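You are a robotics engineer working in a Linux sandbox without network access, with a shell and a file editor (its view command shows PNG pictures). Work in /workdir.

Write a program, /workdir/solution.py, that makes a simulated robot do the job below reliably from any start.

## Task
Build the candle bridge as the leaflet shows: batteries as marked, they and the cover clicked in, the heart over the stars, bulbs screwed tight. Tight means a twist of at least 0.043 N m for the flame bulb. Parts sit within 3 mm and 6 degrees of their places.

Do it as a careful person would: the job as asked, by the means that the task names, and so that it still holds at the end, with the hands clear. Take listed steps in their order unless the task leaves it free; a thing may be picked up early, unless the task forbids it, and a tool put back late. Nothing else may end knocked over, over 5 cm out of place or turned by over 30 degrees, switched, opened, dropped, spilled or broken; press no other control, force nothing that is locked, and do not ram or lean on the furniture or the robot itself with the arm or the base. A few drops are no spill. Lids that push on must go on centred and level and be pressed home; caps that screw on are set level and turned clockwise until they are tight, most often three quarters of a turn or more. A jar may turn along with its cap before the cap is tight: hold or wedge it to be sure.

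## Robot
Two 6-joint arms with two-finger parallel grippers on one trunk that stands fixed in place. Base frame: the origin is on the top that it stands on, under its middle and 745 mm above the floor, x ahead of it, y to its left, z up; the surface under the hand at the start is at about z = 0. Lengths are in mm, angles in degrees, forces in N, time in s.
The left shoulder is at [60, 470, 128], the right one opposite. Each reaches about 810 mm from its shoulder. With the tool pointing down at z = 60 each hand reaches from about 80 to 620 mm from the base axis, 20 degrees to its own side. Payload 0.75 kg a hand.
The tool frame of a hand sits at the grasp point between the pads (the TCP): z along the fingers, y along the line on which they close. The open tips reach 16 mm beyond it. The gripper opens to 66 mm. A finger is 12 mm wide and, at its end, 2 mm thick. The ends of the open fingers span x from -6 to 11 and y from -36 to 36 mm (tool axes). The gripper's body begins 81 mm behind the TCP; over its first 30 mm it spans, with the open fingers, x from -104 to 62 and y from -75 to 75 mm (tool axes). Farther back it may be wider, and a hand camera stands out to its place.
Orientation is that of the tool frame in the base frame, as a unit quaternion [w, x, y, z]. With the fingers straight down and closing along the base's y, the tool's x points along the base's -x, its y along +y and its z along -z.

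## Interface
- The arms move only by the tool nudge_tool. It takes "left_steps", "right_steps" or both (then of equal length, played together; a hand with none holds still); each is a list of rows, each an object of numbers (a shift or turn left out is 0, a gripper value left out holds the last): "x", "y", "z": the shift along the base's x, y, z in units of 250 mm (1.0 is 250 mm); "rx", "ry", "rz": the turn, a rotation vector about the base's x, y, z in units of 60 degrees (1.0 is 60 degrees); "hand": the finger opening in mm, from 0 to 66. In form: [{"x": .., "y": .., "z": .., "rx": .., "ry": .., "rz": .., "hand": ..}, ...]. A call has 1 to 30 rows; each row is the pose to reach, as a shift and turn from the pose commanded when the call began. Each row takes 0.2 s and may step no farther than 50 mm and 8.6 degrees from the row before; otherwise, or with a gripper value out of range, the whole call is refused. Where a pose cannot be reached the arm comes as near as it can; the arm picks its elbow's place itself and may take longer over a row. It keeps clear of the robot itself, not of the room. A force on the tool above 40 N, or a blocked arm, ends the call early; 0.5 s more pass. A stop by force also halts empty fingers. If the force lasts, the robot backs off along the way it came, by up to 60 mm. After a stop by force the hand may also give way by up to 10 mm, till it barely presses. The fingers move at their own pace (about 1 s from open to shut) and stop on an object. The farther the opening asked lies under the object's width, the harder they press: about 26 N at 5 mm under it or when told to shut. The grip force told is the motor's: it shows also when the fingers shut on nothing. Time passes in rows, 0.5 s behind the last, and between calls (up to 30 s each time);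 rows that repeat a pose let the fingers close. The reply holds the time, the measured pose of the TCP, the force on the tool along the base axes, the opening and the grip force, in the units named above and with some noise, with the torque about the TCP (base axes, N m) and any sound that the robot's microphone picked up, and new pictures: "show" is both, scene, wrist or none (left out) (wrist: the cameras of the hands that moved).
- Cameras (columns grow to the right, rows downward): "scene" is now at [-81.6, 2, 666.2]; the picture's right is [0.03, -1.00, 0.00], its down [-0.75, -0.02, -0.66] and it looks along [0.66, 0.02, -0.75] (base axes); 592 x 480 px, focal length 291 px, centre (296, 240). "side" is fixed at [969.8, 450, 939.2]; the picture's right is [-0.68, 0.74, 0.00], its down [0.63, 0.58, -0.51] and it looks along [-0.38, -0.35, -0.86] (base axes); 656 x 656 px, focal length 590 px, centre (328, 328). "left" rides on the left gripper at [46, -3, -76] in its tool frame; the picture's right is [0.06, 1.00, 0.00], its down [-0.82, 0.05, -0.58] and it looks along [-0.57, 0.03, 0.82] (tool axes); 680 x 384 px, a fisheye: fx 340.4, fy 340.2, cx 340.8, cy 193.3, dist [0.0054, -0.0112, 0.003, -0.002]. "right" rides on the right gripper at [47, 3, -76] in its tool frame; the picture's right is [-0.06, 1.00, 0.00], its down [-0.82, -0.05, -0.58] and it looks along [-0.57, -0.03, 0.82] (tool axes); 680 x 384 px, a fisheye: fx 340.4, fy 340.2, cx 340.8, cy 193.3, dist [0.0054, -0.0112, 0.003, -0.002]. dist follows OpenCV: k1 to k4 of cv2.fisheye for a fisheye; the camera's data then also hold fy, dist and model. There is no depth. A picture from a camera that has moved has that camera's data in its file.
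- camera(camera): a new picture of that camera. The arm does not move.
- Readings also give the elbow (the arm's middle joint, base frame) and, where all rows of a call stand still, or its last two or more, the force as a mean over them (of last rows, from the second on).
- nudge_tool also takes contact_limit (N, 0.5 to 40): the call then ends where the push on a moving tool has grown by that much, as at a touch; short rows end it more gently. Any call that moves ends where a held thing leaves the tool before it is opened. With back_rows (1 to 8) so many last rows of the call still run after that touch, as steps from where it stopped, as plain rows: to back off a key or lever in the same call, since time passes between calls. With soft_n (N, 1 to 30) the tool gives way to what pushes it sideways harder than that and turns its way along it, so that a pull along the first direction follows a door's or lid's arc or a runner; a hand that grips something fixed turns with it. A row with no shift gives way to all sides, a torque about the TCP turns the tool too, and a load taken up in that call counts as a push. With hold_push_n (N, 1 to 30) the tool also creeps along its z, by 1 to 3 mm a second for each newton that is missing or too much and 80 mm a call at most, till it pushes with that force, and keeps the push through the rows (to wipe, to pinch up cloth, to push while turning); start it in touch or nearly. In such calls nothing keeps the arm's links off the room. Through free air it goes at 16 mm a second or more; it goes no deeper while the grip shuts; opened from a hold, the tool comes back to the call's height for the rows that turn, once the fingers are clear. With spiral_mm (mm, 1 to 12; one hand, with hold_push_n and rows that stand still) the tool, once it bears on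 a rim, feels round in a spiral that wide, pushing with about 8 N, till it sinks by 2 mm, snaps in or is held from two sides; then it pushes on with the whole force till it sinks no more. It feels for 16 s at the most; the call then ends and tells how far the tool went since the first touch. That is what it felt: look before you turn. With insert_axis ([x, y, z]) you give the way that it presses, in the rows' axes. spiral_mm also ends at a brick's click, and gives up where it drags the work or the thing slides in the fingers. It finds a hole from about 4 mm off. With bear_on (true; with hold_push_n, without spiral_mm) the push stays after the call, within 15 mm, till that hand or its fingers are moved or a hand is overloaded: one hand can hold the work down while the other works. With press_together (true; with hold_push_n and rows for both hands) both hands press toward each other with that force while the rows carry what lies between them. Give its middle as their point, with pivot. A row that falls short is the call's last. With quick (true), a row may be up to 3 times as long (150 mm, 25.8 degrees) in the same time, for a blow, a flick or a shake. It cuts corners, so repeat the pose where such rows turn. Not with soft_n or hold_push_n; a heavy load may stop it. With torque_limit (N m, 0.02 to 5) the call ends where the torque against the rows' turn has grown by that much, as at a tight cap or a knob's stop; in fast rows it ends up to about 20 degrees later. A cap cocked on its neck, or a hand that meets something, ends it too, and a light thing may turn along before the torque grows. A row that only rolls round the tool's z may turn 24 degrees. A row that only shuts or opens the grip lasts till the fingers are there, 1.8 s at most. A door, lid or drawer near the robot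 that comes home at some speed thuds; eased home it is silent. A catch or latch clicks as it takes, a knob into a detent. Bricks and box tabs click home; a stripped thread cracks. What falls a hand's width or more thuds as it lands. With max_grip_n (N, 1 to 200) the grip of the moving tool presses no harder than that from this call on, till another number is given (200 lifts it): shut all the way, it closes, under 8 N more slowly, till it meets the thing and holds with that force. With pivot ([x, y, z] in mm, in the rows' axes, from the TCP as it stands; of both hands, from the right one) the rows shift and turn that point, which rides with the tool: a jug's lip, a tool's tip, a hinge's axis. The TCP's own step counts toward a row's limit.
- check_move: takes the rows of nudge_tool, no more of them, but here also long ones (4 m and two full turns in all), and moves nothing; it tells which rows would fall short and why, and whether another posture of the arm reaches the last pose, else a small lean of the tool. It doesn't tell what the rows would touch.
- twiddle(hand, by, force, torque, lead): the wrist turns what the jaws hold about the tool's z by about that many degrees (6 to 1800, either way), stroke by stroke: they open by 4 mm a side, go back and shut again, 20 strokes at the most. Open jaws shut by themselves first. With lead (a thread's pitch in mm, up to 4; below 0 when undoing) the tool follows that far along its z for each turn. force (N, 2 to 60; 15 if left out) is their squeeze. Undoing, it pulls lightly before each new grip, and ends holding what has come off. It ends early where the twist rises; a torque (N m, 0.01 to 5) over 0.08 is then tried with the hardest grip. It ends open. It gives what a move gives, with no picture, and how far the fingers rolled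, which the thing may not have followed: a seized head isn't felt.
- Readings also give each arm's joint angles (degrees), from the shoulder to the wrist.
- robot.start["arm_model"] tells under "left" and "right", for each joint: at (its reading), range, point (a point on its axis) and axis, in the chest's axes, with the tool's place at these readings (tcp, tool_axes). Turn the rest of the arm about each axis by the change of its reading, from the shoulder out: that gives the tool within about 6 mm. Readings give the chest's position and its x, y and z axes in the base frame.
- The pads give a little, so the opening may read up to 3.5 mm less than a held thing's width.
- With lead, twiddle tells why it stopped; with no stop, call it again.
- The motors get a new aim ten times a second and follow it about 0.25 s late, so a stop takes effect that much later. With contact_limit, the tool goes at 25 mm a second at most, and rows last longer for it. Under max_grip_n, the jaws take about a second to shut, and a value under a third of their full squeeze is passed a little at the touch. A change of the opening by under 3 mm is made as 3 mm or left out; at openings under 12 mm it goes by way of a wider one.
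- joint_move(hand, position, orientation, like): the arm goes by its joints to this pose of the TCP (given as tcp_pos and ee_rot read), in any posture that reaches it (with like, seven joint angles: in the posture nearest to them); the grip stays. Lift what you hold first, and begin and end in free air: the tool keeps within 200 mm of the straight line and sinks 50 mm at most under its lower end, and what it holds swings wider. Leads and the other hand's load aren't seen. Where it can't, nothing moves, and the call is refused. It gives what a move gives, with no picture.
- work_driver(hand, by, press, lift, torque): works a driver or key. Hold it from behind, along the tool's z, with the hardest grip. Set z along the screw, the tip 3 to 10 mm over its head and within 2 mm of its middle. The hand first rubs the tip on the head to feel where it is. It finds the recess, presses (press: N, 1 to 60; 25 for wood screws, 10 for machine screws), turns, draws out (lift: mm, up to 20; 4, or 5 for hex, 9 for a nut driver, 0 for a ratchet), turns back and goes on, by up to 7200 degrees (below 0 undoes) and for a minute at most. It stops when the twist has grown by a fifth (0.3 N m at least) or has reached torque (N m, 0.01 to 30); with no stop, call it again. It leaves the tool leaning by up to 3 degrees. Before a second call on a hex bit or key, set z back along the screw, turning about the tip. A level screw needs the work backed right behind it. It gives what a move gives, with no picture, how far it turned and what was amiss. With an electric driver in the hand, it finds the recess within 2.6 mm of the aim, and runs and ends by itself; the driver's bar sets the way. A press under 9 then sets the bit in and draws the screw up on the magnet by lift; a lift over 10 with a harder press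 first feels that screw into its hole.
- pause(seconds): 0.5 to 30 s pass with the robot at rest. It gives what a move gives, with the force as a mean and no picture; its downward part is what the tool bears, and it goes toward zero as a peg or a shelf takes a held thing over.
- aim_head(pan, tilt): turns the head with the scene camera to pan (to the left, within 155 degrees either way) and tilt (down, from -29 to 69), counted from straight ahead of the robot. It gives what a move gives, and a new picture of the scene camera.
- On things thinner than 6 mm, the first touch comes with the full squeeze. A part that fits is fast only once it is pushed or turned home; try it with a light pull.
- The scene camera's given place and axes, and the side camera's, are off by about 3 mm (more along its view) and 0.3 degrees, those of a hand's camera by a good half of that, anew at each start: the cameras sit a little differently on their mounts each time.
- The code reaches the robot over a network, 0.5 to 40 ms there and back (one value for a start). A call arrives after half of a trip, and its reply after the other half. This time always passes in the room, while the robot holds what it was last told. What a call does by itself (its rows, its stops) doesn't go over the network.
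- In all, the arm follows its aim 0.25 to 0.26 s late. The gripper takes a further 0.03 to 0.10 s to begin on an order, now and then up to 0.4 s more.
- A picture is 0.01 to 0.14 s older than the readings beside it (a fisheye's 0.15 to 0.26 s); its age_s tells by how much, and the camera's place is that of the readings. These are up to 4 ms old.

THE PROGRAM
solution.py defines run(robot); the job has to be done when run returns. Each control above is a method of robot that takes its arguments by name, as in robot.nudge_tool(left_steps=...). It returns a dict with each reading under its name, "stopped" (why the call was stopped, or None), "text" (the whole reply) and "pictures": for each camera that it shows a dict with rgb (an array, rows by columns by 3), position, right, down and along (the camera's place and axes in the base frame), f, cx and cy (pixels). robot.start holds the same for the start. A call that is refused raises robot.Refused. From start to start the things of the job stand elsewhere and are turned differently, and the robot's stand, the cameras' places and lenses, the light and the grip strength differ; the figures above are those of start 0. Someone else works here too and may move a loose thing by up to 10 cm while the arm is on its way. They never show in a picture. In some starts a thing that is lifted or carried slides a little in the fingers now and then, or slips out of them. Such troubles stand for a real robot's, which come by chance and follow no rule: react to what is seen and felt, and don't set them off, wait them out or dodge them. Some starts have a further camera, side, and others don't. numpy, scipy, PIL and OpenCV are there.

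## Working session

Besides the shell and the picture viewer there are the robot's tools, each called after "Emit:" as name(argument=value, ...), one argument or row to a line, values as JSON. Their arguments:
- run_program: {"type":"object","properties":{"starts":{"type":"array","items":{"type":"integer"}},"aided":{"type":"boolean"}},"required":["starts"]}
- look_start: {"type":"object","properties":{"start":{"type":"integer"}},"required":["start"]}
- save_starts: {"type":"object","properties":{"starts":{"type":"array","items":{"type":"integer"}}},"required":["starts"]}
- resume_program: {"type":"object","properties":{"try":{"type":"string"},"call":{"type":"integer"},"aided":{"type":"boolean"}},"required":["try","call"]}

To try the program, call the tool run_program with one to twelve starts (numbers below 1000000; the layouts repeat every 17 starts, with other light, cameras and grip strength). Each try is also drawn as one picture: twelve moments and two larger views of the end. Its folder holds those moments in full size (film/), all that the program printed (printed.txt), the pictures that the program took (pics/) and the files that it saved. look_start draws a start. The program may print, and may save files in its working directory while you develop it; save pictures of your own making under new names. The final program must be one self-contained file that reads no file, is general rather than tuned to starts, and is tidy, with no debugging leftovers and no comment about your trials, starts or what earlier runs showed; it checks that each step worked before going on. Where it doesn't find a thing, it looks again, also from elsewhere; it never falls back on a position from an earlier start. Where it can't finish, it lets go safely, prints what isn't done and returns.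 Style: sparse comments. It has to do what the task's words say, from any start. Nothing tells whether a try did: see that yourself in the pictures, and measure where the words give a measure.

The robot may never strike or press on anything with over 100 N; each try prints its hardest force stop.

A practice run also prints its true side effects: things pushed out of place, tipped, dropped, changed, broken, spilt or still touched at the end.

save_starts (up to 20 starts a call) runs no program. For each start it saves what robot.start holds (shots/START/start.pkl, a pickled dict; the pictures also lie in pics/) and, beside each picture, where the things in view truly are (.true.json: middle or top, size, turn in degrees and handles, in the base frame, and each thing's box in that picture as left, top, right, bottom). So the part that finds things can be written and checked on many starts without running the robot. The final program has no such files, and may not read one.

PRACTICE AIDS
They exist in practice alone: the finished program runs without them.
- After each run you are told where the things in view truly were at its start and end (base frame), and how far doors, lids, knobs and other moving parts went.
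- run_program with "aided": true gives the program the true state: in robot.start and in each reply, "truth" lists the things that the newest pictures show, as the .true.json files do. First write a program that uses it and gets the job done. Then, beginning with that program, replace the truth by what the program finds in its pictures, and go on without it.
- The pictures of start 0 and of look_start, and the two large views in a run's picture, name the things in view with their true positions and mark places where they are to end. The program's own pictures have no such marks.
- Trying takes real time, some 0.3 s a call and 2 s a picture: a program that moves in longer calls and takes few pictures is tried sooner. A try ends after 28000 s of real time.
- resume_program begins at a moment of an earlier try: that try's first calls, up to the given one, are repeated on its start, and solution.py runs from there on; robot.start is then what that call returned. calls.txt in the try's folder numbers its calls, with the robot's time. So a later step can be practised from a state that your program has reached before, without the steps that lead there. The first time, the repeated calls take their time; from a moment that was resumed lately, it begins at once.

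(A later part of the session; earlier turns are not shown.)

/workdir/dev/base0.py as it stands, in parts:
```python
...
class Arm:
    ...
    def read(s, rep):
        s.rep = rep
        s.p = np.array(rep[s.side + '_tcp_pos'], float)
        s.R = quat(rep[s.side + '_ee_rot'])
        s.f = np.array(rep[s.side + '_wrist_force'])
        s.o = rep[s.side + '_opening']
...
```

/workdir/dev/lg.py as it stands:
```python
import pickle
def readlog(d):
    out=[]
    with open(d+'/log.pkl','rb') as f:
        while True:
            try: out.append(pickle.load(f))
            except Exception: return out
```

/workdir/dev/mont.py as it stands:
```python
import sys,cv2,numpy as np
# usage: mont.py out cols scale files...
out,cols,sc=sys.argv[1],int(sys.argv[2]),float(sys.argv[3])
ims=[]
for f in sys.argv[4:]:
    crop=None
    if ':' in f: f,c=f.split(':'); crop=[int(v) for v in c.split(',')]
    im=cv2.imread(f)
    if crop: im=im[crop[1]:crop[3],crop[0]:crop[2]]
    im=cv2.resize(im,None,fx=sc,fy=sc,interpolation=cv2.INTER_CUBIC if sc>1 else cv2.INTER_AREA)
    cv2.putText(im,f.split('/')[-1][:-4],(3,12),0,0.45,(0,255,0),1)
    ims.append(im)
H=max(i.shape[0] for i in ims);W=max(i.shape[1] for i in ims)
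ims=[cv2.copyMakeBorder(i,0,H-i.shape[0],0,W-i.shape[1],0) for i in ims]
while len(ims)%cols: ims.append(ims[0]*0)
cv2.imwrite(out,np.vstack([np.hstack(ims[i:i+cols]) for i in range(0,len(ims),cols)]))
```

View /workdir/tmp/a.png

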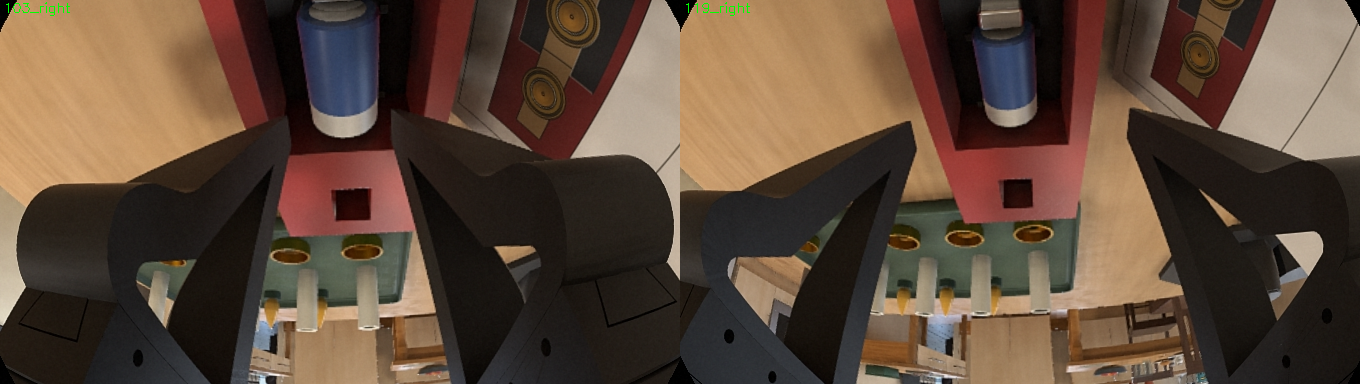

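```bash
cd /workdir; cat > dev/q1.py <<'E'
from tools import *
exec(open('/workdir/dev/devlib.py').read().split("def _note")[1].split("def save")[1].join(["def save",""]))
E
python3 - <<'E'
import sys; sys.path.insert(0,'/workdir/dev')
from lg import *
import glob
for d in sorted(glob.glob('/workdir/runs/*/log.pkl')):
  for i,(n,k,r) in enumerate(readlog(d[:-8])):
    if isinstance(r,dict) and 'text' in r:
        x=[l for l in r['text'].split('\n') if not l.startswith(('left','right_','chest','head','t:','right joints')) and n!='camera' and n!='start']
        if x: print(d[14:24],i,n,x[:3],r.get('right_elbow'),r.get('right_tcp_pos'),r.get('right_joint angles'))
E
python3 dev/mont.py tmp/a.png 2 1 runs/011_start0/pics/107_side.png runs/011_start0/pics/100_side.png
```

```text
005_start1 167 nudge_tool ["stopped in row 9 (left hand): the force on the tool changed by as much as was asked; the commanded pose now lies on the row's line, as far along as the tool got"] [92.1, -454.1, 432.0] [351.4, -327.3, 291.5] [26.0, -4.6, 0.0, 83.1, 0.1, 102.9, 26.0]
005_start1 170 nudge_tool ['stops so far: 1, the hardest at 54 N', 'stopped in row 2 (left hand): the force on the tool passed its limit at 54 N (the readings are from after the stop); the commanded pose is now the measured one'] [92.0, -455.2, 432.0] [351.5, -327.3, 291.5] [26.0, -4.6, 0.0, 83.2, 0.1, 102.8, 26.0]
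005_start1 171 nudge_tool ['stops so far: 1, the hardest at 54 N'] [92.0, -455.2, 432.0] [351.5, -327.3, 291.5] [26.0, -4.6, 0.0, 83.2, 0.1, 102.8, 26.0]
005_start1 172 nudge_tool ['stops so far: 1, the hardest at 54 N'] [92.0, -455.2, 432.0] [351.5, -327.3, 291.5] [26.0, -4.6, 0.0, 83.2, 0.1, 102.8, 26.0]
005_start1 173 nudge_tool ['stops so far: 1, the hardest at 54 N'] [92.0, -455.2, 432.0] [351.5, -327.2, 291.5] [26.0, -4.6, 0.0, 83.2, 0.1, 102.8, 26.0]
005_start1 174 nudge_tool ['stops so far: 1, the hardest at 54 N'] [92.0, -455.2, 432.0] [351.5, -327.2, 291.5] [26.0, -4.6, 0.0, 83.2, 0.1, 102.8, 26.0]
005_start1 175 nudge_tool ['stops so far: 1, the hardest at 54 N'] [92.0, -455.2, 432.0] [351.5, -327.2, 291.5] [26.0, -4.6, 0.0, 83.2, 0.1, 102.8, 26.0]
005_start1 176 nudge_tool ['stops so far: 1, the hardest at 54 N'] [92.0, -455.2, 432.0] [351.5, -327.2, 291.5] [26.0, -4.6, 0.0, 83.2, 0.1, 102.8, 26.0]
005_start1 177 nudge_tool ['stops so far: 1, the hardest at 54 N'] [92.0, -455.2, 432.0] [351.5, -327.2, 291.5] [26.0, -4.6, 0.0, 83.2, 0.1, 102.8, 26.0]
005_start1 178 nudge_tool ['stops so far: 1, the hardest at 54 N'] [92.0, -455.2, 432.0] [351.5, -327.2, 291.5] [26.0, -4.6, 0.0, 83.2, 0.1, 102.8, 26.0]
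005_start1 179 pause ['stops so far: 1, the hardest at 54 N'] [92.0, -455.2, 432.0] [351.5, -327.2, 291.5] [26.0, -4.6, 0.0, 83.2, 0.1, 102.8, 26.0]
005_start1 180 nudge_tool ['stops so far: 1, the hardest at 54 N'] [92.0, -455.2, 432.0] [351.5, -327.2, 291.5] [26.0, -4.6, 0.0, 83.2, 0.1, 102.7, 26.0]
005_start1 181 nudge_tool ['stops so far: 1, the hardest at 54 N'] [92.0, -455.2, 432.0] [351.5, -327.2, 291.6] [26.0, -4.6, 0.0, 83.2, 0.1, 102.7, 26.0]
005_start1 182 nudge_tool ['stops so far: 1, the hardest at 54 N'] [92.0, -455.2, 432.0] [351.5, -327.2, 291.6] [26.0, -4.6, 0.0, 83.2, 0.1, 102.7, 26.0]
005_start1 183 nudge_tool ['stops so far: 1, the hardest at 54 N'] [92.0, -455.2, 432.0] [351.5, -327.2, 291.6] [26.0, -4.6, 0.0, 83.2, 0.1, 102.7, 26.0]
005_start2 167 nudge_tool ["stopped in row 9 (left hand): the force on the tool changed by as much as was asked; the commanded pose now lies on the row's line, as far along as the tool got"] [93.0, -453.9, 432.0] [353.3, -326.2, 292.9] [26.0, -4.3, 0.0, 82.6, 0.2, 102.9, 26.2]
005_start2 170 nudge_tool ['stops so far: 1, the hardest at 53 N', 'stopped in row 2 (left hand): the force on the tool passed its limit at 53 N (the readings are from after the stop); the commanded pose is now the measured one'] [93.0, -453.9, 432.0] [353.3, -326.3, 292.8] [26.0, -4.3, 0.0, 82.6, 0.2, 102.9, 26.2]
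005_start2 171 nudge_tool ['stops so far: 1, the hardest at 53 N'] [93.0, -453.9, 432.0] [353.3, -326.2, 292.8] [26.0, -4.3, 0.0, 82.6, 0.2, 102.8, 26.2]
005_start2 172 nudge_tool ['stops so far: 1, the hardest at 53 N'] [93.0, -453.9, 432.0] [353.4, -326.2, 292.8] [26.0, -4.3, 0.0, 82.6, 0.3, 102.8, 26.2]
005_start2 173 nudge_tool ['stops so far: 1, the hardest at 53 N'] [93.0, -453.9, 432.0] [353.4, -326.2, 292.8] [26.0, -4.3, 0.0, 82.6, 0.3, 102.8, 26.2]
005_start2 174 nudge_tool ['stops so far: 1, the hardest at 53 N'] [93.0, -453.9, 432.0] [353.4, -326.2, 292.8] [26.0, -4.3, 0.0, 82.6, 0.3, 102.8, 26.2]
005_start2 175 nudge_tool ['stops so far: 1, the hardest at 53 N'] [93.0, -453.9, 432.0] [353.4, -326.2, 292.7] [26.0, -4.3, 0.0, 82.6, 0.3, 102.8, 26.2]
005_start2 176 nudge_tool ['stops so far: 1, the hardest at 53 N'] [93.0, -453.9, 432.0] [353.4, -326.2, 292.7] [26.0, -4.3, 0.0, 82.7, 0.3, 102.8, 26.2]
005_start2 177 nudge_tool ['stops so far: 1, the hardest at 53 N'] [93.0, -453.9, 432.0] [353.4, -326.2, 292.7] [26.0, -4.3, 0.0, 82.7, 0.3, 102.8, 26.2]
005_start2 178 nudge_tool ['stops so far: 1, the hardest at 53 N'] [93.0, -453.9, 432.0] [353.4, -326.2, 292.7] [26.0, -4.3, 0.0, 82.7, 0.3, 102.8, 26.2]
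005_start2 179 pause ['stops so far: 1, the hardest at 53 N'] [93.0, -453.9, 432.0] [353.4, -326.2, 292.7] [25.9, -4.3, 0.0, 82.7, 0.3, 102.8, 26.2]
005_start2 180 nudge_tool ['stops so far: 1, the hardest at 53 N'] [93.0, -453.9, 432.0] [353.4, -326.2, 292.7] [25.9, -4.3, 0.0, 82.7, 0.3, 102.8, 26.2]
005_start2 181 nudge_tool ['stops so far: 1, the hardest at 53 N'] [93.0, -453.9, 432.0] [353.4, -326.2, 292.7] [25.9, -4.3, 0.0, 82.7, 0.3, 102.8, 26.2]
005_start2 182 nudge_tool ['stops so far: 1, the hardest at 53 N'] [93.0, -453.9, 432.0] [353.4, -326.2, 292.7] [25.9, -4.3, 0.0, 82.7, 0.3, 102.8, 26.2]
005_start2 183 nudge_tool ['stops so far: 1, the hardest at 53 N'] [93.0, -453.9, 432.0] [353.4, -326.2, 292.7] [25.9, -4.3, 0.0, 82.7, 0.3, 102.8, 26.2]
005_start3 167 nudge_tool ["stopped in row 9 (left hand): the force on the tool changed by as much as was asked; the commanded pose now lies on the row's line, as far along as the tool got"] [90.1, -456.1, 432.0] [350.1, -329.2, 290.9] [25.9, -5.1, 0.0, 83.8, 0.0, 102.6, 25.9]
005_start3 170 nudge_tool ['stops so far: 1, the hardest at 48 N', 'stopped in row 3 (left hand): the force on the tool passed its limit at 48 N (the readings are from after the stop); the commanded pose is now the measured one'] [89.0, -456.3, 431.9] [350.1, -329.3, 290.9] [25.9, -5.1, 0.0, 83.9, 0.1, 102.6, 25.9]
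005_start3 171 nudge_tool ['stops so far: 1, the hardest at 48 N'] [89.0, -456.3, 431.9] [350.1, -329.2, 290.8] [25.9, -5.1, 0.0, 83.9, 0.1, 102.6, 25.9]
005_start3 172 nudge_tool ['stops so far: 1, the hardest at 48 N'] [89.0, -456.3, 431.9] [350.2, -329.2, 290.8] [25.9, -5.1, 0.0, 83.9, 0.1, 102.5, 25.9]
005_start3 173 nudge_tool ['stops so far: 1, the hardest at 48 N'] [89.0, -456.3, 431.9] [350.2, -329.2, 290.8] [25.9, -5.1, 0.0, 83.9, 0.1, 102.5, 25.9]
005_start3 174 nudge_tool ['stops so far: 1, the hardest at 48 N'] [89.0, -456.3, 431.9] [350.2, -329.2, 290.8] [25.9, -5.1, 0.0, 83.9, 0.1, 102.5, 25.9]
005_start3 175 nudge_tool ['stops so far: 1, the hardest at 48 N'] [89.0, -456.3, 431.9] [350.2, -329.2, 290.8] [25.9, -5.1, 0.0, 83.9, 0.1, 102.5, 25.9]
005_start3 176 nudge_tool ['stops so far: 1, the hardest at 48 N'] [89.0, -456.3, 431.9] [350.2, -329.2, 290.8] [25.9, -5.1, 0.0, 83.9, 0.1, 102.5, 25.9]
005_start3 177 nudge_tool ['stops so far: 1, the hardest at 48 N'] [89.0, -456.3, 431.9] [350.2, -329.2, 290.8] [25.9, -5.1, 0.0, 83.9, 0.1, 102.5, 25.9]
005_start3 178 nudge_tool ['stops so far: 1, the hardest at 48 N'] [89.0, -456.3, 431.9] [350.2, -329.1, 290.8] [25.8, -5.1, 0.0, 83.9, 0.1, 102.5, 25.9]
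005_start3 179 pause ['stops so far: 1, the hardest at 48 N'] [89.0, -456.3, 431.9] [350.2, -329.1, 290.8] [25.8, -5.1, 0.0, 83.9, 0.1, 102.5, 25.9]
005_start3 180 nudge_tool ['stops so far: 1, the hardest at 48 N'] [89.0, -456.3, 431.9] [350.2, -329.1, 290.8] [25.8, -5.1, 0.0, 83.9, 0.1, 102.5, 25.9]
005_start3 181 nudge_tool ['stops so far: 1, the hardest at 48 N'] [89.0, -456.3, 431.9] [350.2, -329.1, 290.8] [25.8, -5.1, 0.0, 83.9, 0.1, 102.5, 25.9]
005_start3 182 nudge_tool ['stops so far: 1, the hardest at 48 N'] [89.0, -456.3, 431.9] [350.2, -329.1, 290.8] [25.8, -5.1, 0.0, 83.9, 0.1, 102.5, 25.9]
005_start3 183 nudge_tool ['stops so far: 1, the hardest at 48 N'] [89.0, -456.3, 431.9] [350.2, -329.1, 290.8] [25.8, -5.1, 0.0, 83.9, 0.1, 102.5, 25.9]
011_start0 55 nudge_tool ['the right upper arm leant on something, up to 5 N'] [180.0, -229.9, 275.2] [322.4, 105.4, 53.8] [63.5, 50.0, 0.0, 46.5, 7.0, 64.3, -24.8]
011_start0 89 nudge_tool ['the right upper arm leant on something, up to 5 N'] [182.2, -224.0, 263.0] [329.7, 118.2, 58.6] [63.6, 52.6, 0.0, 41.2, 6.4, 64.8, -24.6]
```

View /workdir/tmp/a.png

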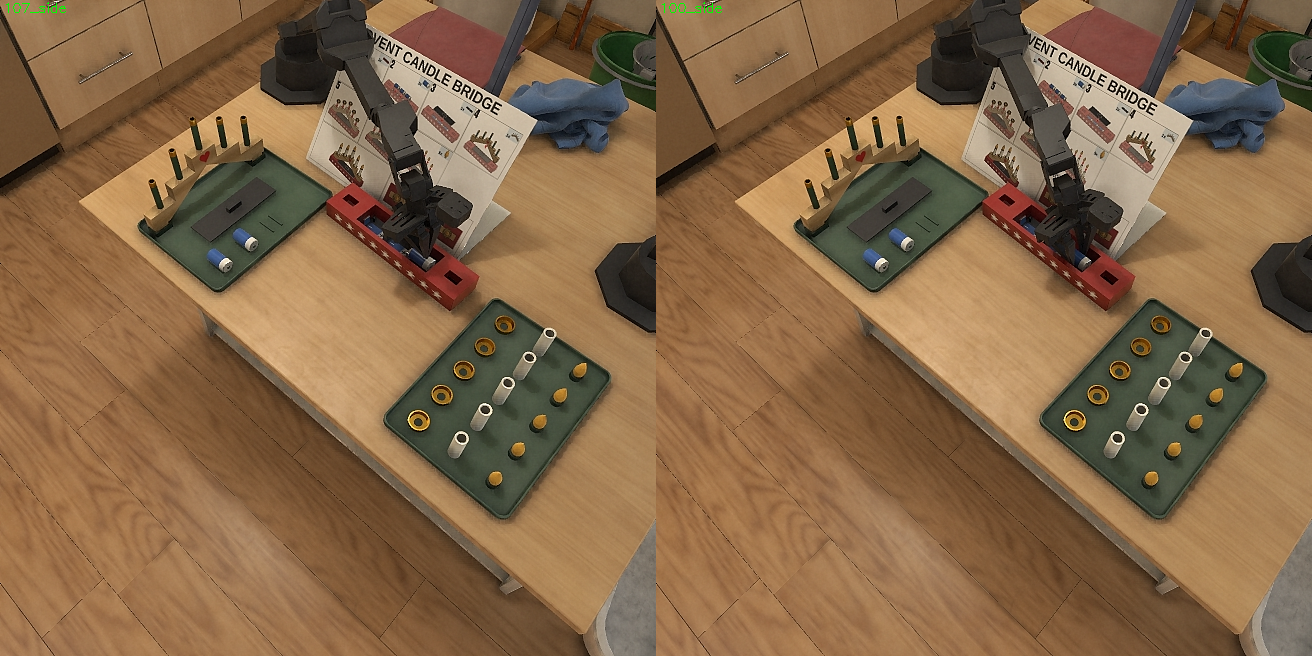

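```bash
cd /workdir; wc -l src/*.py dev/*.py; cat src/10_geom.py src/20_shapes.py
```

```text
   103 src/10_geom.py
   266 src/20_shapes.py
   200 src/30_view.py
    30 src/35_find.py
   249 src/40_arm.py
    73 src/45_bench.py
   157 src/50_job.py
    46 dev/base0.py
    29 dev/c1.py
    30 dev/c2.py
    57 dev/devlib.py
    28 dev/e1.py
    76 dev/e2.py
    54 dev/e3.py
    22 dev/f1.py
    35 dev/f2.py
    16 dev/f3.py
    31 dev/f4.py
    19 dev/f5.py
    48 dev/g1.py
     9 dev/g2.py
    15 dev/g3.py
    25 dev/k1.py
    41 dev/k2.py
    26 dev/k3.py
    16 dev/k4.py
    16 dev/k5.py
    29 dev/k6.py
    27 dev/k7.py
    12 dev/leaf.py
     7 dev/lg.py
    15 dev/logger.py
    16 dev/mont.py
     6 dev/pk.py
     2 dev/q1.py
    13 dev/s1.py
    12 dev/s2.py
    18 dev/sum.py
    10 dev/sum2.py
    13 dev/t1.py
    61 dev/tools.py
     9 dev/top.py
    63 dev/vis0.py
    26 dev/x1.py
    15 dev/x2.py
     4 dev/x3.py
  2075 total
"""Builds the advent candle bridge: batteries, cover, arch, drip rings, sleeves, bulbs.

Parts are located by fitting their edges in the hand cameras. The same fits calibrate each arm, whose
readings are off by degrees. Lengths are in mm and angles in degrees; poses are 4x4 matrices.
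"""
import cv2
import numpy as np
from scipy.ndimage import gaussian_filter1d, map_coordinates
from scipy.spatial import ConvexHull
from scipy.spatial.transform import Rotation

X, Y, Z = np.eye(3)
RAD = np.pi / 180


# ---------------------------------------------------------------- geometry

def unit(v):
    return v / (np.linalg.norm(v, axis=-1, keepdims=True) + 1e-12)


def norm(v):
    return float(np.linalg.norm(v))


def wrap(angle):
    return (angle + 180) % 360 - 180


def heading(v):
    return np.degrees(np.arctan2(v[1], v[0]))


def angle_between(a, b):
    return np.degrees(np.arccos(np.clip(unit(a) @ unit(b), -1, 1)))


def at(x=0., y=0., z=0.):
    T = np.eye(4)
    T[:3, 3] = x, y, z
    return T


def turn(vector):
    T = np.eye(4)
    T[:3, :3] = cv2.Rodrigues(np.asarray(vector, float) * RAD)[0]
    return T


def flat(x, y, z, yaw):
    return at(x, y, z) @ turn(Z * yaw)


def pos(T):
    return T[:3, 3].copy()


def yaw_of(T):
    return heading(T[:3, 0])


def lean_of(T):
    return angle_between(T[:3, 2], Z)


def rotvec(T):
    return Rotation.from_matrix(T[:3, :3]).as_rotvec(degrees=True)


def inv(T):
    return np.linalg.inv(T)


def carry(T, points):
    return np.asarray(points, float) @ T[:3, :3].T + T[:3, 3]


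def shifted(T, shift):
    return at(*shift) @ T


def twisted(T, twist, about=None):
    """T turned by twist[3:] about a point (its own origin by default), then shifted by twist[:3]."""
    about = pos(T) if about is None else about
    return at(*(about + twist[:3])) @ turn(twist[3:]) @ at(*-about) @ T


def twist_between(A, B):
    return np.r_[pos(B) - pos(A), rotvec(B @ inv(A))]


def lever(r):
    """Maps a twist about a point to the same twist about the point r further on."""
    A = np.eye(6)
    A[:3, 3:] = np.cross(np.eye(3), r).T * RAD
    return A


def downward(yaw, tilt=0., toward=None):
    """Fingers down with the camera facing yaw; the tips are swung out by tilt toward a heading."""
    toward = yaw if toward is None else toward
    return turn(Z * toward) @ turn(-Y * tilt) @ turn(Z * (yaw - toward)) @ turn(Y * 180)


# ---------------------------------------------------------------- part models

# An edge is sought as a rise, from outside to inside, of one of these mixes of log R, G, B, or as any change.
MIXES = np.array([[1, -1, 0], [.33, .33, .33], [-.33, -.33, -.33], [-.6, 0, .6], [.6, 0, -.6], [-1.2, 1.2, 0],
                  [1, -2, 1], [0, 0, .8], [0, 0, 0]], np.float32)
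RED, LIGHT, DARK, BLUE, GOLD, GREEN, GREY, PALE, ANY = range(len(MIXES))


class Shape:
    """Visible edges and occluding convex solids of a rigid thing."""

    def __init__(self):
        self.sharp, self.round, self.solids, self.corners = [], [], [], []

    def solid(self, points):
        self.solids.append(np.unique(ConvexHull(points).equations.round(5), axis=0))
        self.corners.append(np.array(points, float))
        return self

    def box(self, low, high):
        return self.solid([(x, y, z) for x in (low[0], high[0]) for y in (low[1], high[1]) for z in (low[2], high[2])])

    def edge(self, a, b, face, side, kind, crease=None, gap=4.):
        """An edge of the face with normal `face`; `side` is the normal of the face beyond it."""
        a, b = np.array(a, float), np.array(b, float)
        n = max(2, int(norm(b - a) / gap))
        points = a + (np.arange(n)[:, None] + .7) / (n + .4) * (b - a)
        self._add(points, unit(b - a), face, side, kind, crease)
        return self

    def _add(self, points, along, face, side, kind, crease):
        columns = [np.broadcast_to(v, points.shape) for v in (points, along, face, side)]
        kinds = np.tile([-1 if k is None else k for k in (kind, crease)], (len(points), 1))
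        self.sharp.append(np.hstack(columns + [kinds]))

    def outline(self, corners, face, kind, crease=None, gap=4., hole=False, skip=()):
        corners = np.array(corners, float)
        area = np.cross(corners, np.roll(corners, -1, 0)).sum(0) @ face
        for i, (a, b) in enumerate(zip(corners, np.roll(corners, -1, 0))):
            if i not in skip:
                side = unit(np.cross(b - a, face)) * np.sign(area) * (-1 if hole else 1)
                self.edge(a, b, face, side, kind, crease, gap)
        return self

    def circle(self, centre, radius, face, kind, crease=None, hole=False, n=28):
        u = unit(np.cross(face, X if abs(face[0]) < .9 else Y))
        t = np.arange(n)[:, None] * 2 * np.pi / n
        out = np.cos(t) * u + np.sin(t) * np.cross(face, u)
        self._add(np.array(centre) + radius * out, np.cross(face, out), face, -out if hole else out, kind, crease)
        return self

    def foot(self, centre, radius, axis, kind, n=28):
        """The far rim of a cylinder, seen past its wall."""
        u = unit(np.cross(axis, X if abs(axis[0]) < .9 else Y))
        t = np.arange(n)[:, None] * 2 * np.pi / n
        out = np.cos(t) * u + np.sin(t) * np.cross(axis, u)
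        self._add(np.array(centre) + radius * out, np.cross(axis, out), out, -axis, kind, None)
        return self

    def turned(self, origin, axis, profile, kind, gap=3., solid=True):
        """The silhouette of a body of revolution; profile lists (height, radius)."""
        h, r = np.array(profile, float).T
        if kind is not None:
            n = max(2, int((h[-1] - h[0]) / gap))
            s = h[0] + (np.arange(n) + .6) / (n + .2) * (h[-1] - h[0])
            slope = (np.interp(s + .5, h, r) - np.interp(s - .5, h, r))
            self.round.append(np.c_[np.array(origin) + s[:, None] * axis, np.tile(axis, (n, 1)),
                                    np.interp(s, h, r), slope, np.full(n, kind)])
        if solid:
            u = unit(np.cross(axis, X if abs(axis[0]) < .9 else Y))
            t = np.arange(12)[:, None] * np.pi / 6
            out = np.cos(t) * u + np.sin(t) * np.cross(axis, u)
            few = slice(None, None, max(1, len(h) // 4))
            self.solid(np.vstack([np.array(origin) + a * axis + b * out for a, b in zip(h[few], r[few])]))
        return self

    def block(self, low, high, kind, crease=None, gap=4., solid=True):
        (a, b, c), (d, e, f) = low, high
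        top = np.array([(a, b, f), (d, b, f), (d, e, f), (a, e, f)], float)
        self.outline(top, Z, kind, crease, gap)
        for i, normal in enumerate((-Y, X, Y, -X)):
            p, q, down = top[i], top[(i + 1) % 4], Z * (c - f)
            self.outline([p, q, q + down, p + down], normal, kind, gap=gap, skip=(0,))
        return self.box(low, high) if solid else self

    def add(self, other, T=np.eye(4), edges=True):
        R = T[:3, :3]
        for s in other.sharp if edges else ():
            self.sharp.append(np.c_[carry(T, s[:, :3]), (s[:, 3:12].reshape(-1, 3) @ R.T).reshape(-1, 9), s[:, 12:]])
        for s in other.round if edges else ():
            self.round.append(np.c_[carry(T, s[:, :3]), s[:, 3:6] @ R.T, s[:, 6:]])
        self.solids += [s @ inv(T) for s in other.solids]
        self.corners += [carry(T, c) for c in other.corners]
        return self

    def gap(self, points):
        """How far each point lies outside the solids."""
        return np.min([(points @ planes[:, :3].T + planes[:, 3]).max(-1) for planes in self.solids], axis=0)

    def hides(self, eye, points, spare=1.5, grow=0.):
        ray = points - eye
        end = 1 - spare / np.linalg.norm(ray, axis=1)
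        hidden = np.zeros(len(points), bool)
        for planes in self.solids:
            rate = ray @ planes[:, :3].T
            t = -(planes[:, :3] @ eye + planes[:, 3] - grow) / np.where(abs(rate) < 1e-9, 1e-9, rate)
            enter = np.where(rate < 0, t, 0).max(1)
            hidden |= enter < np.minimum(np.where(rate >= 0, t, np.inf).min(1), end)
        return hidden

    def edges(self, eye):
        """Points on visible edges, the outward normals of their planes of sight, and their kinds."""
        found = []
        if self.sharp:
            s = np.vstack(self.sharp)
            p, along, face, side = s[:, 0:3], s[:, 3:6], s[:, 6:9], s[:, 9:12]
            sight = unit(eye - p)
            facing = (side * sight).sum(1)
            kind = np.where(facing > 0, s[:, 13], s[:, 12])
            kind = np.where((facing > 0) & (facing < .04) & (s[:, 12] != s[:, 13]), -1, kind)
            out = unit(np.cross(sight, along))
            across = np.cross(along, face)
            out *= np.sign((out * across).sum(1) * (across * side).sum(1))[:, None]
            found.append(np.c_[p, out, kind][((face * sight).sum(1) > .08) & (kind >= 0)])
        if self.round:
            s = np.vstack(self.round)
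            centre, axis, r, slope = s[:, 0:3], s[:, 3:6], s[:, 6], s[:, 7]
            height = ((eye - centre) * axis).sum(1)
            radial = eye - centre - height[:, None] * axis
            c = (r + slope * height) / (np.linalg.norm(radial, axis=1) + 1e-9)
            for sign in (1, -1):
                out = (c[:, None] * unit(radial)
                       + sign * np.sqrt(np.clip(1 - c * c, 0, 1))[:, None] * np.cross(axis, unit(radial)))
                found.append(np.c_[centre + r[:, None] * out, unit(out - slope[:, None] * axis), s[:, 8]][abs(c) < .97])
        e = np.vstack(found)
        e = e[~self.hides(eye, e[:, :3], grow=-.4)]
        return e[:, :3], e[:, 3:6], e[:, 6].astype(int)


def rectangle(x, length, width, z):
    return [(x + a * length / 2, b * width / 2, z) for a, b in ((-1, -1), (1, -1), (1, 1), (-1, 1))]


PLINTH_TOP, SEAT_Z, SEATS = 42., 21., (-61., 0., 61.)
POSTS, STEPS, POST_TALL, TENON = (-120., -60., 0., 60., 120.), (34., 69., 104., 69., 34.), 70.5, 18.5
TRAY_Z, TRAY_LONG, TRAY_WIDE, TRAY_RIM = 4., 340., 250., 14.
FLAME = [(10, 6), (13, 7.6), (17, 9.5), (22, 9.7), (27, 9.4), (33, 7.65), (39, 5.8), (45, 3.25), (50, .95)]


def plinth_shape(bay=True, mortises=True):
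    """Origin under its middle, x toward the cells' plus ends; the stars face -y."""
    s = Shape().block((-168, -38, 0), (168, 38, PLINTH_TOP), RED, LIGHT, 6, solid=False)
    for low, high in (((-168, -38), (168, -28.2)), ((-168, 28.2), (168, 38)),
                      ((-168, -38), (-92.2, 38)), ((92.2, -38), (168, 38))):
        s.box((*low, 0), (*high, PLINTH_TOP))
    for x in (-135, 135) if mortises else ():
        s.outline(rectangle(x, 31, 19, PLINTH_TOP), Z, LIGHT, LIGHT, 3, hole=True)
    if bay:
        s.outline(rectangle(0, 184.4, 56.4, PLINTH_TOP), Z, RED, LIGHT, 4, hole=True)
        for x in SEATS:
            s.outline(rectangle(x - 6.2, 32.6, 20.4, 8.2), Z, BLUE, BLUE, 4, skip=(1, 3))
            s.edge((x + 10.1, -9, 8.2), (x + 10.1, 9, 8.2), Z, X, BLUE, BLUE, 3)
        for x in (-91.5, -30.5, 30.5, 91.5):
            s.box((x - 5.5, -9, 8), (x + 5.5, 9, 27))
    return s


def ring_shape():
    s = Shape().turned((0, 0, 0), Z, [(0, 18), (12, 18)], GOLD, solid=False).foot((0, 0, 0), 18, Z, GOLD)
    s.circle((0, 0, 12), 18.05, Z, GOLD, LIGHT, n=36).circle((0, 0, 12), 15.75, Z, ANY, ANY, hole=True, n=32)
    s.circle((0, 0, 3.1), 7.3, Z, ANY, ANY, hole=True, n=20)
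    for k in range(12):
        s.solid(carry(turn(Z * 30 * k), [(r, g * r * .27, z) for r in (15.5, 17.4) for g in (-1, 1) for z in (0, 12)]))
    return s


def sleeve_shape():
    s = Shape().turned((0, 0, 0), Z, [(0, 10.9), (65, 10.9)], PALE).foot((0, 0, 0), 10.9, Z, PALE, 24)
    return s.circle((0, 0, 65), 10.9, Z, PALE, LIGHT).circle((0, 0, 65), 7.3, Z, LIGHT, LIGHT, hole=True)


def bulb_shape():
    """Origin under its screw base."""
    return Shape().turned((0, 0, 0), Z, FLAME, GOLD, gap=1.2)


def cell_shape():
    """Origin in its middle, x toward the white plus end."""
    s = Shape().turned((0, 0, 0), X, [(-23.5, 13), (10, 13)], BLUE, gap=2., solid=False)
    s.turned((0, 0, 0), X, [(12, 13), (22, 13)], LIGHT, gap=2., solid=False)
    s.foot((-24.5, 0, 0), 12.5, X, BLUE).foot((11, 0, 0), 13, -X, BLUE).foot((22.8, 0, 0), 12.5, -X, LIGHT)
    return s.turned((0, 0, 0), X, [(-24.5, 13), (22.8, 13)], None)


def cover_shape():
    """Origin under the middle of its plate."""
    return Shape().block((-95, -30, 0), (95, 30, 3), GREY).block((-17.5, -5.2, 3), (17.5, 5.2, 16.5), ANY, ANY, 2.5)


def post_shape(stem=True):
    s = Shape().turned((0, 0, 0), Z, [(0, 6.5), (POST_TALL, 6.5)], None)
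    if stem:
        s.turned((0, 0, 0), Z, [(1, 6.5), (58, 6.5)], ANY, solid=False).foot((0, 0, 0), 6.5, Z, DARK, 12)
        s.turned((0, 0, 0), Z, [(60, 6.5), (69.5, 6.5)], ANY, solid=False).foot((0, 0, 59.2), 6.5, Z, GOLD, 14)
    return s.circle((0, 0, POST_TALL), 4.7, Z, LIGHT, LIGHT, hole=True, n=16)


def arch_shape(posts=True):
    """Origin between the shoulders of its tenons; the heart faces -y."""
    s = Shape()
    half = [(0, 68), (115, 0), (155, 0), (155, 34), (90, 34), (90, 69), (30, 69), (30, 104)]
    profile = half + [(-x, z) for x, z in half[:0:-1]]
    for y in (-12, 12):
        s.outline([(x, y, z) for x, z in profile], Y * np.sign(y), ANY, ANY, gap=5)
    for (x, long), z in zip(((-122.5, 65), (-60, 60), (0, 60), (60, 60), (122.5, 65)), STEPS):
        s.outline(rectangle(x, long, 24, z), Z, ANY, gap=5, skip=(3,) if x > 0 else (1,) if x < 0 else ())
    for sign in (-1, 1):
        for piece in ([(0, 68), (30, 50.3), (30, 104), (0, 104)], [(30, 50.3), (90, 14.8), (90, 69), (30, 69)],
                      [(90, 14.8), (115, 0), (155, 0), (155, 34), (90, 34)]):
            s.solid([(sign * x, y, z) for x, z in piece for y in (-12, 12)])
    for x, z in zip(POSTS, STEPS) if posts else ():
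        s.add(post_shape(), at(x, 0, z))
    return s


def tray_shape():
    s = Shape()
    for axis, along, a, b in ((X, Y, TRAY_LONG / 2, TRAY_WIDE / 2), (Y, X, TRAY_WIDE / 2, TRAY_LONG / 2)):
        for out in (axis, -axis):
            ends = [out * a + along * (b - 20) * k for k in (-1, 1)]
            wall = unit(out - .35 * Z)
            s.edge(ends[0] + Z * TRAY_RIM, ends[1] + Z * TRAY_RIM, Z, wall, GREEN, gap=6)
            s.edge(ends[0] - 5 * out, ends[1] - 5 * out, wall, -Z, GREEN, gap=6)
            s.solid([end - out * k + Z * z for end in ends for k, z in ((6, 0), (9, 0), (1, TRAY_RIM), (5, TRAY_RIM))])
    return s


def leaflet_shape():
    """Origin in the middle of the sheet's foot, which faces x."""
    sheet = [(0, -210, 0), (0, 210, 0), (-148, 210, 257), (-148, -210, 257)]
    s = Shape().outline(sheet, unit(np.array([257., 0, 148])), PALE, gap=10)
    s.outline(sheet, -unit(np.array([257., 0, 148])), PALE, gap=10)
    s.outline(rectangle(-95, 188, 420, 1), Z, BLUE, BLUE, gap=8, skip=(1,))
    return s.solid(np.vstack([sheet, np.array(sheet) - (2, 0, 0)]))


def finger_shape(opening):
    """The fingers in the tool frame."""
    s = Shape()
    rows = [(17.5, -3, 8, -.1, 3.3), (-20, -18, 14, 3.5, 25.8), (-38, -29, 20, 3.6, 27), (-50, -34, 30, 4.5, 28),
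            (-70, -37, 30, 6, 28)]
    for sign in (-1, 1):
        for pair in zip(rows, rows[1:]):
            s.solid([(x, sign * (opening / 2 + y), z) for z, *xy in pair for x in xy[:2] for y in xy[2:]])
    return s


def fingertip_shape(opening):
    s = Shape()
    for sign in (-1, 1):
        a, b, c, d, e = (np.array([(-2.37, .43, 17.12), (7.51, .43, 17.12), (-15.54, 4.05, -20), (7.51, 3.18, 17.12),
                                   (13.41, 25.31, -20)]) + Y * opening / 2) * (1, sign, 1)
        s.edge(a, b, -sign * Y, Z, DARK, gap=1.).edge(a, c, -sign * Y, -X, DARK, gap=2.)
        s.edge(d, e, X, sign * Y, DARK, gap=2.)
    return s
```

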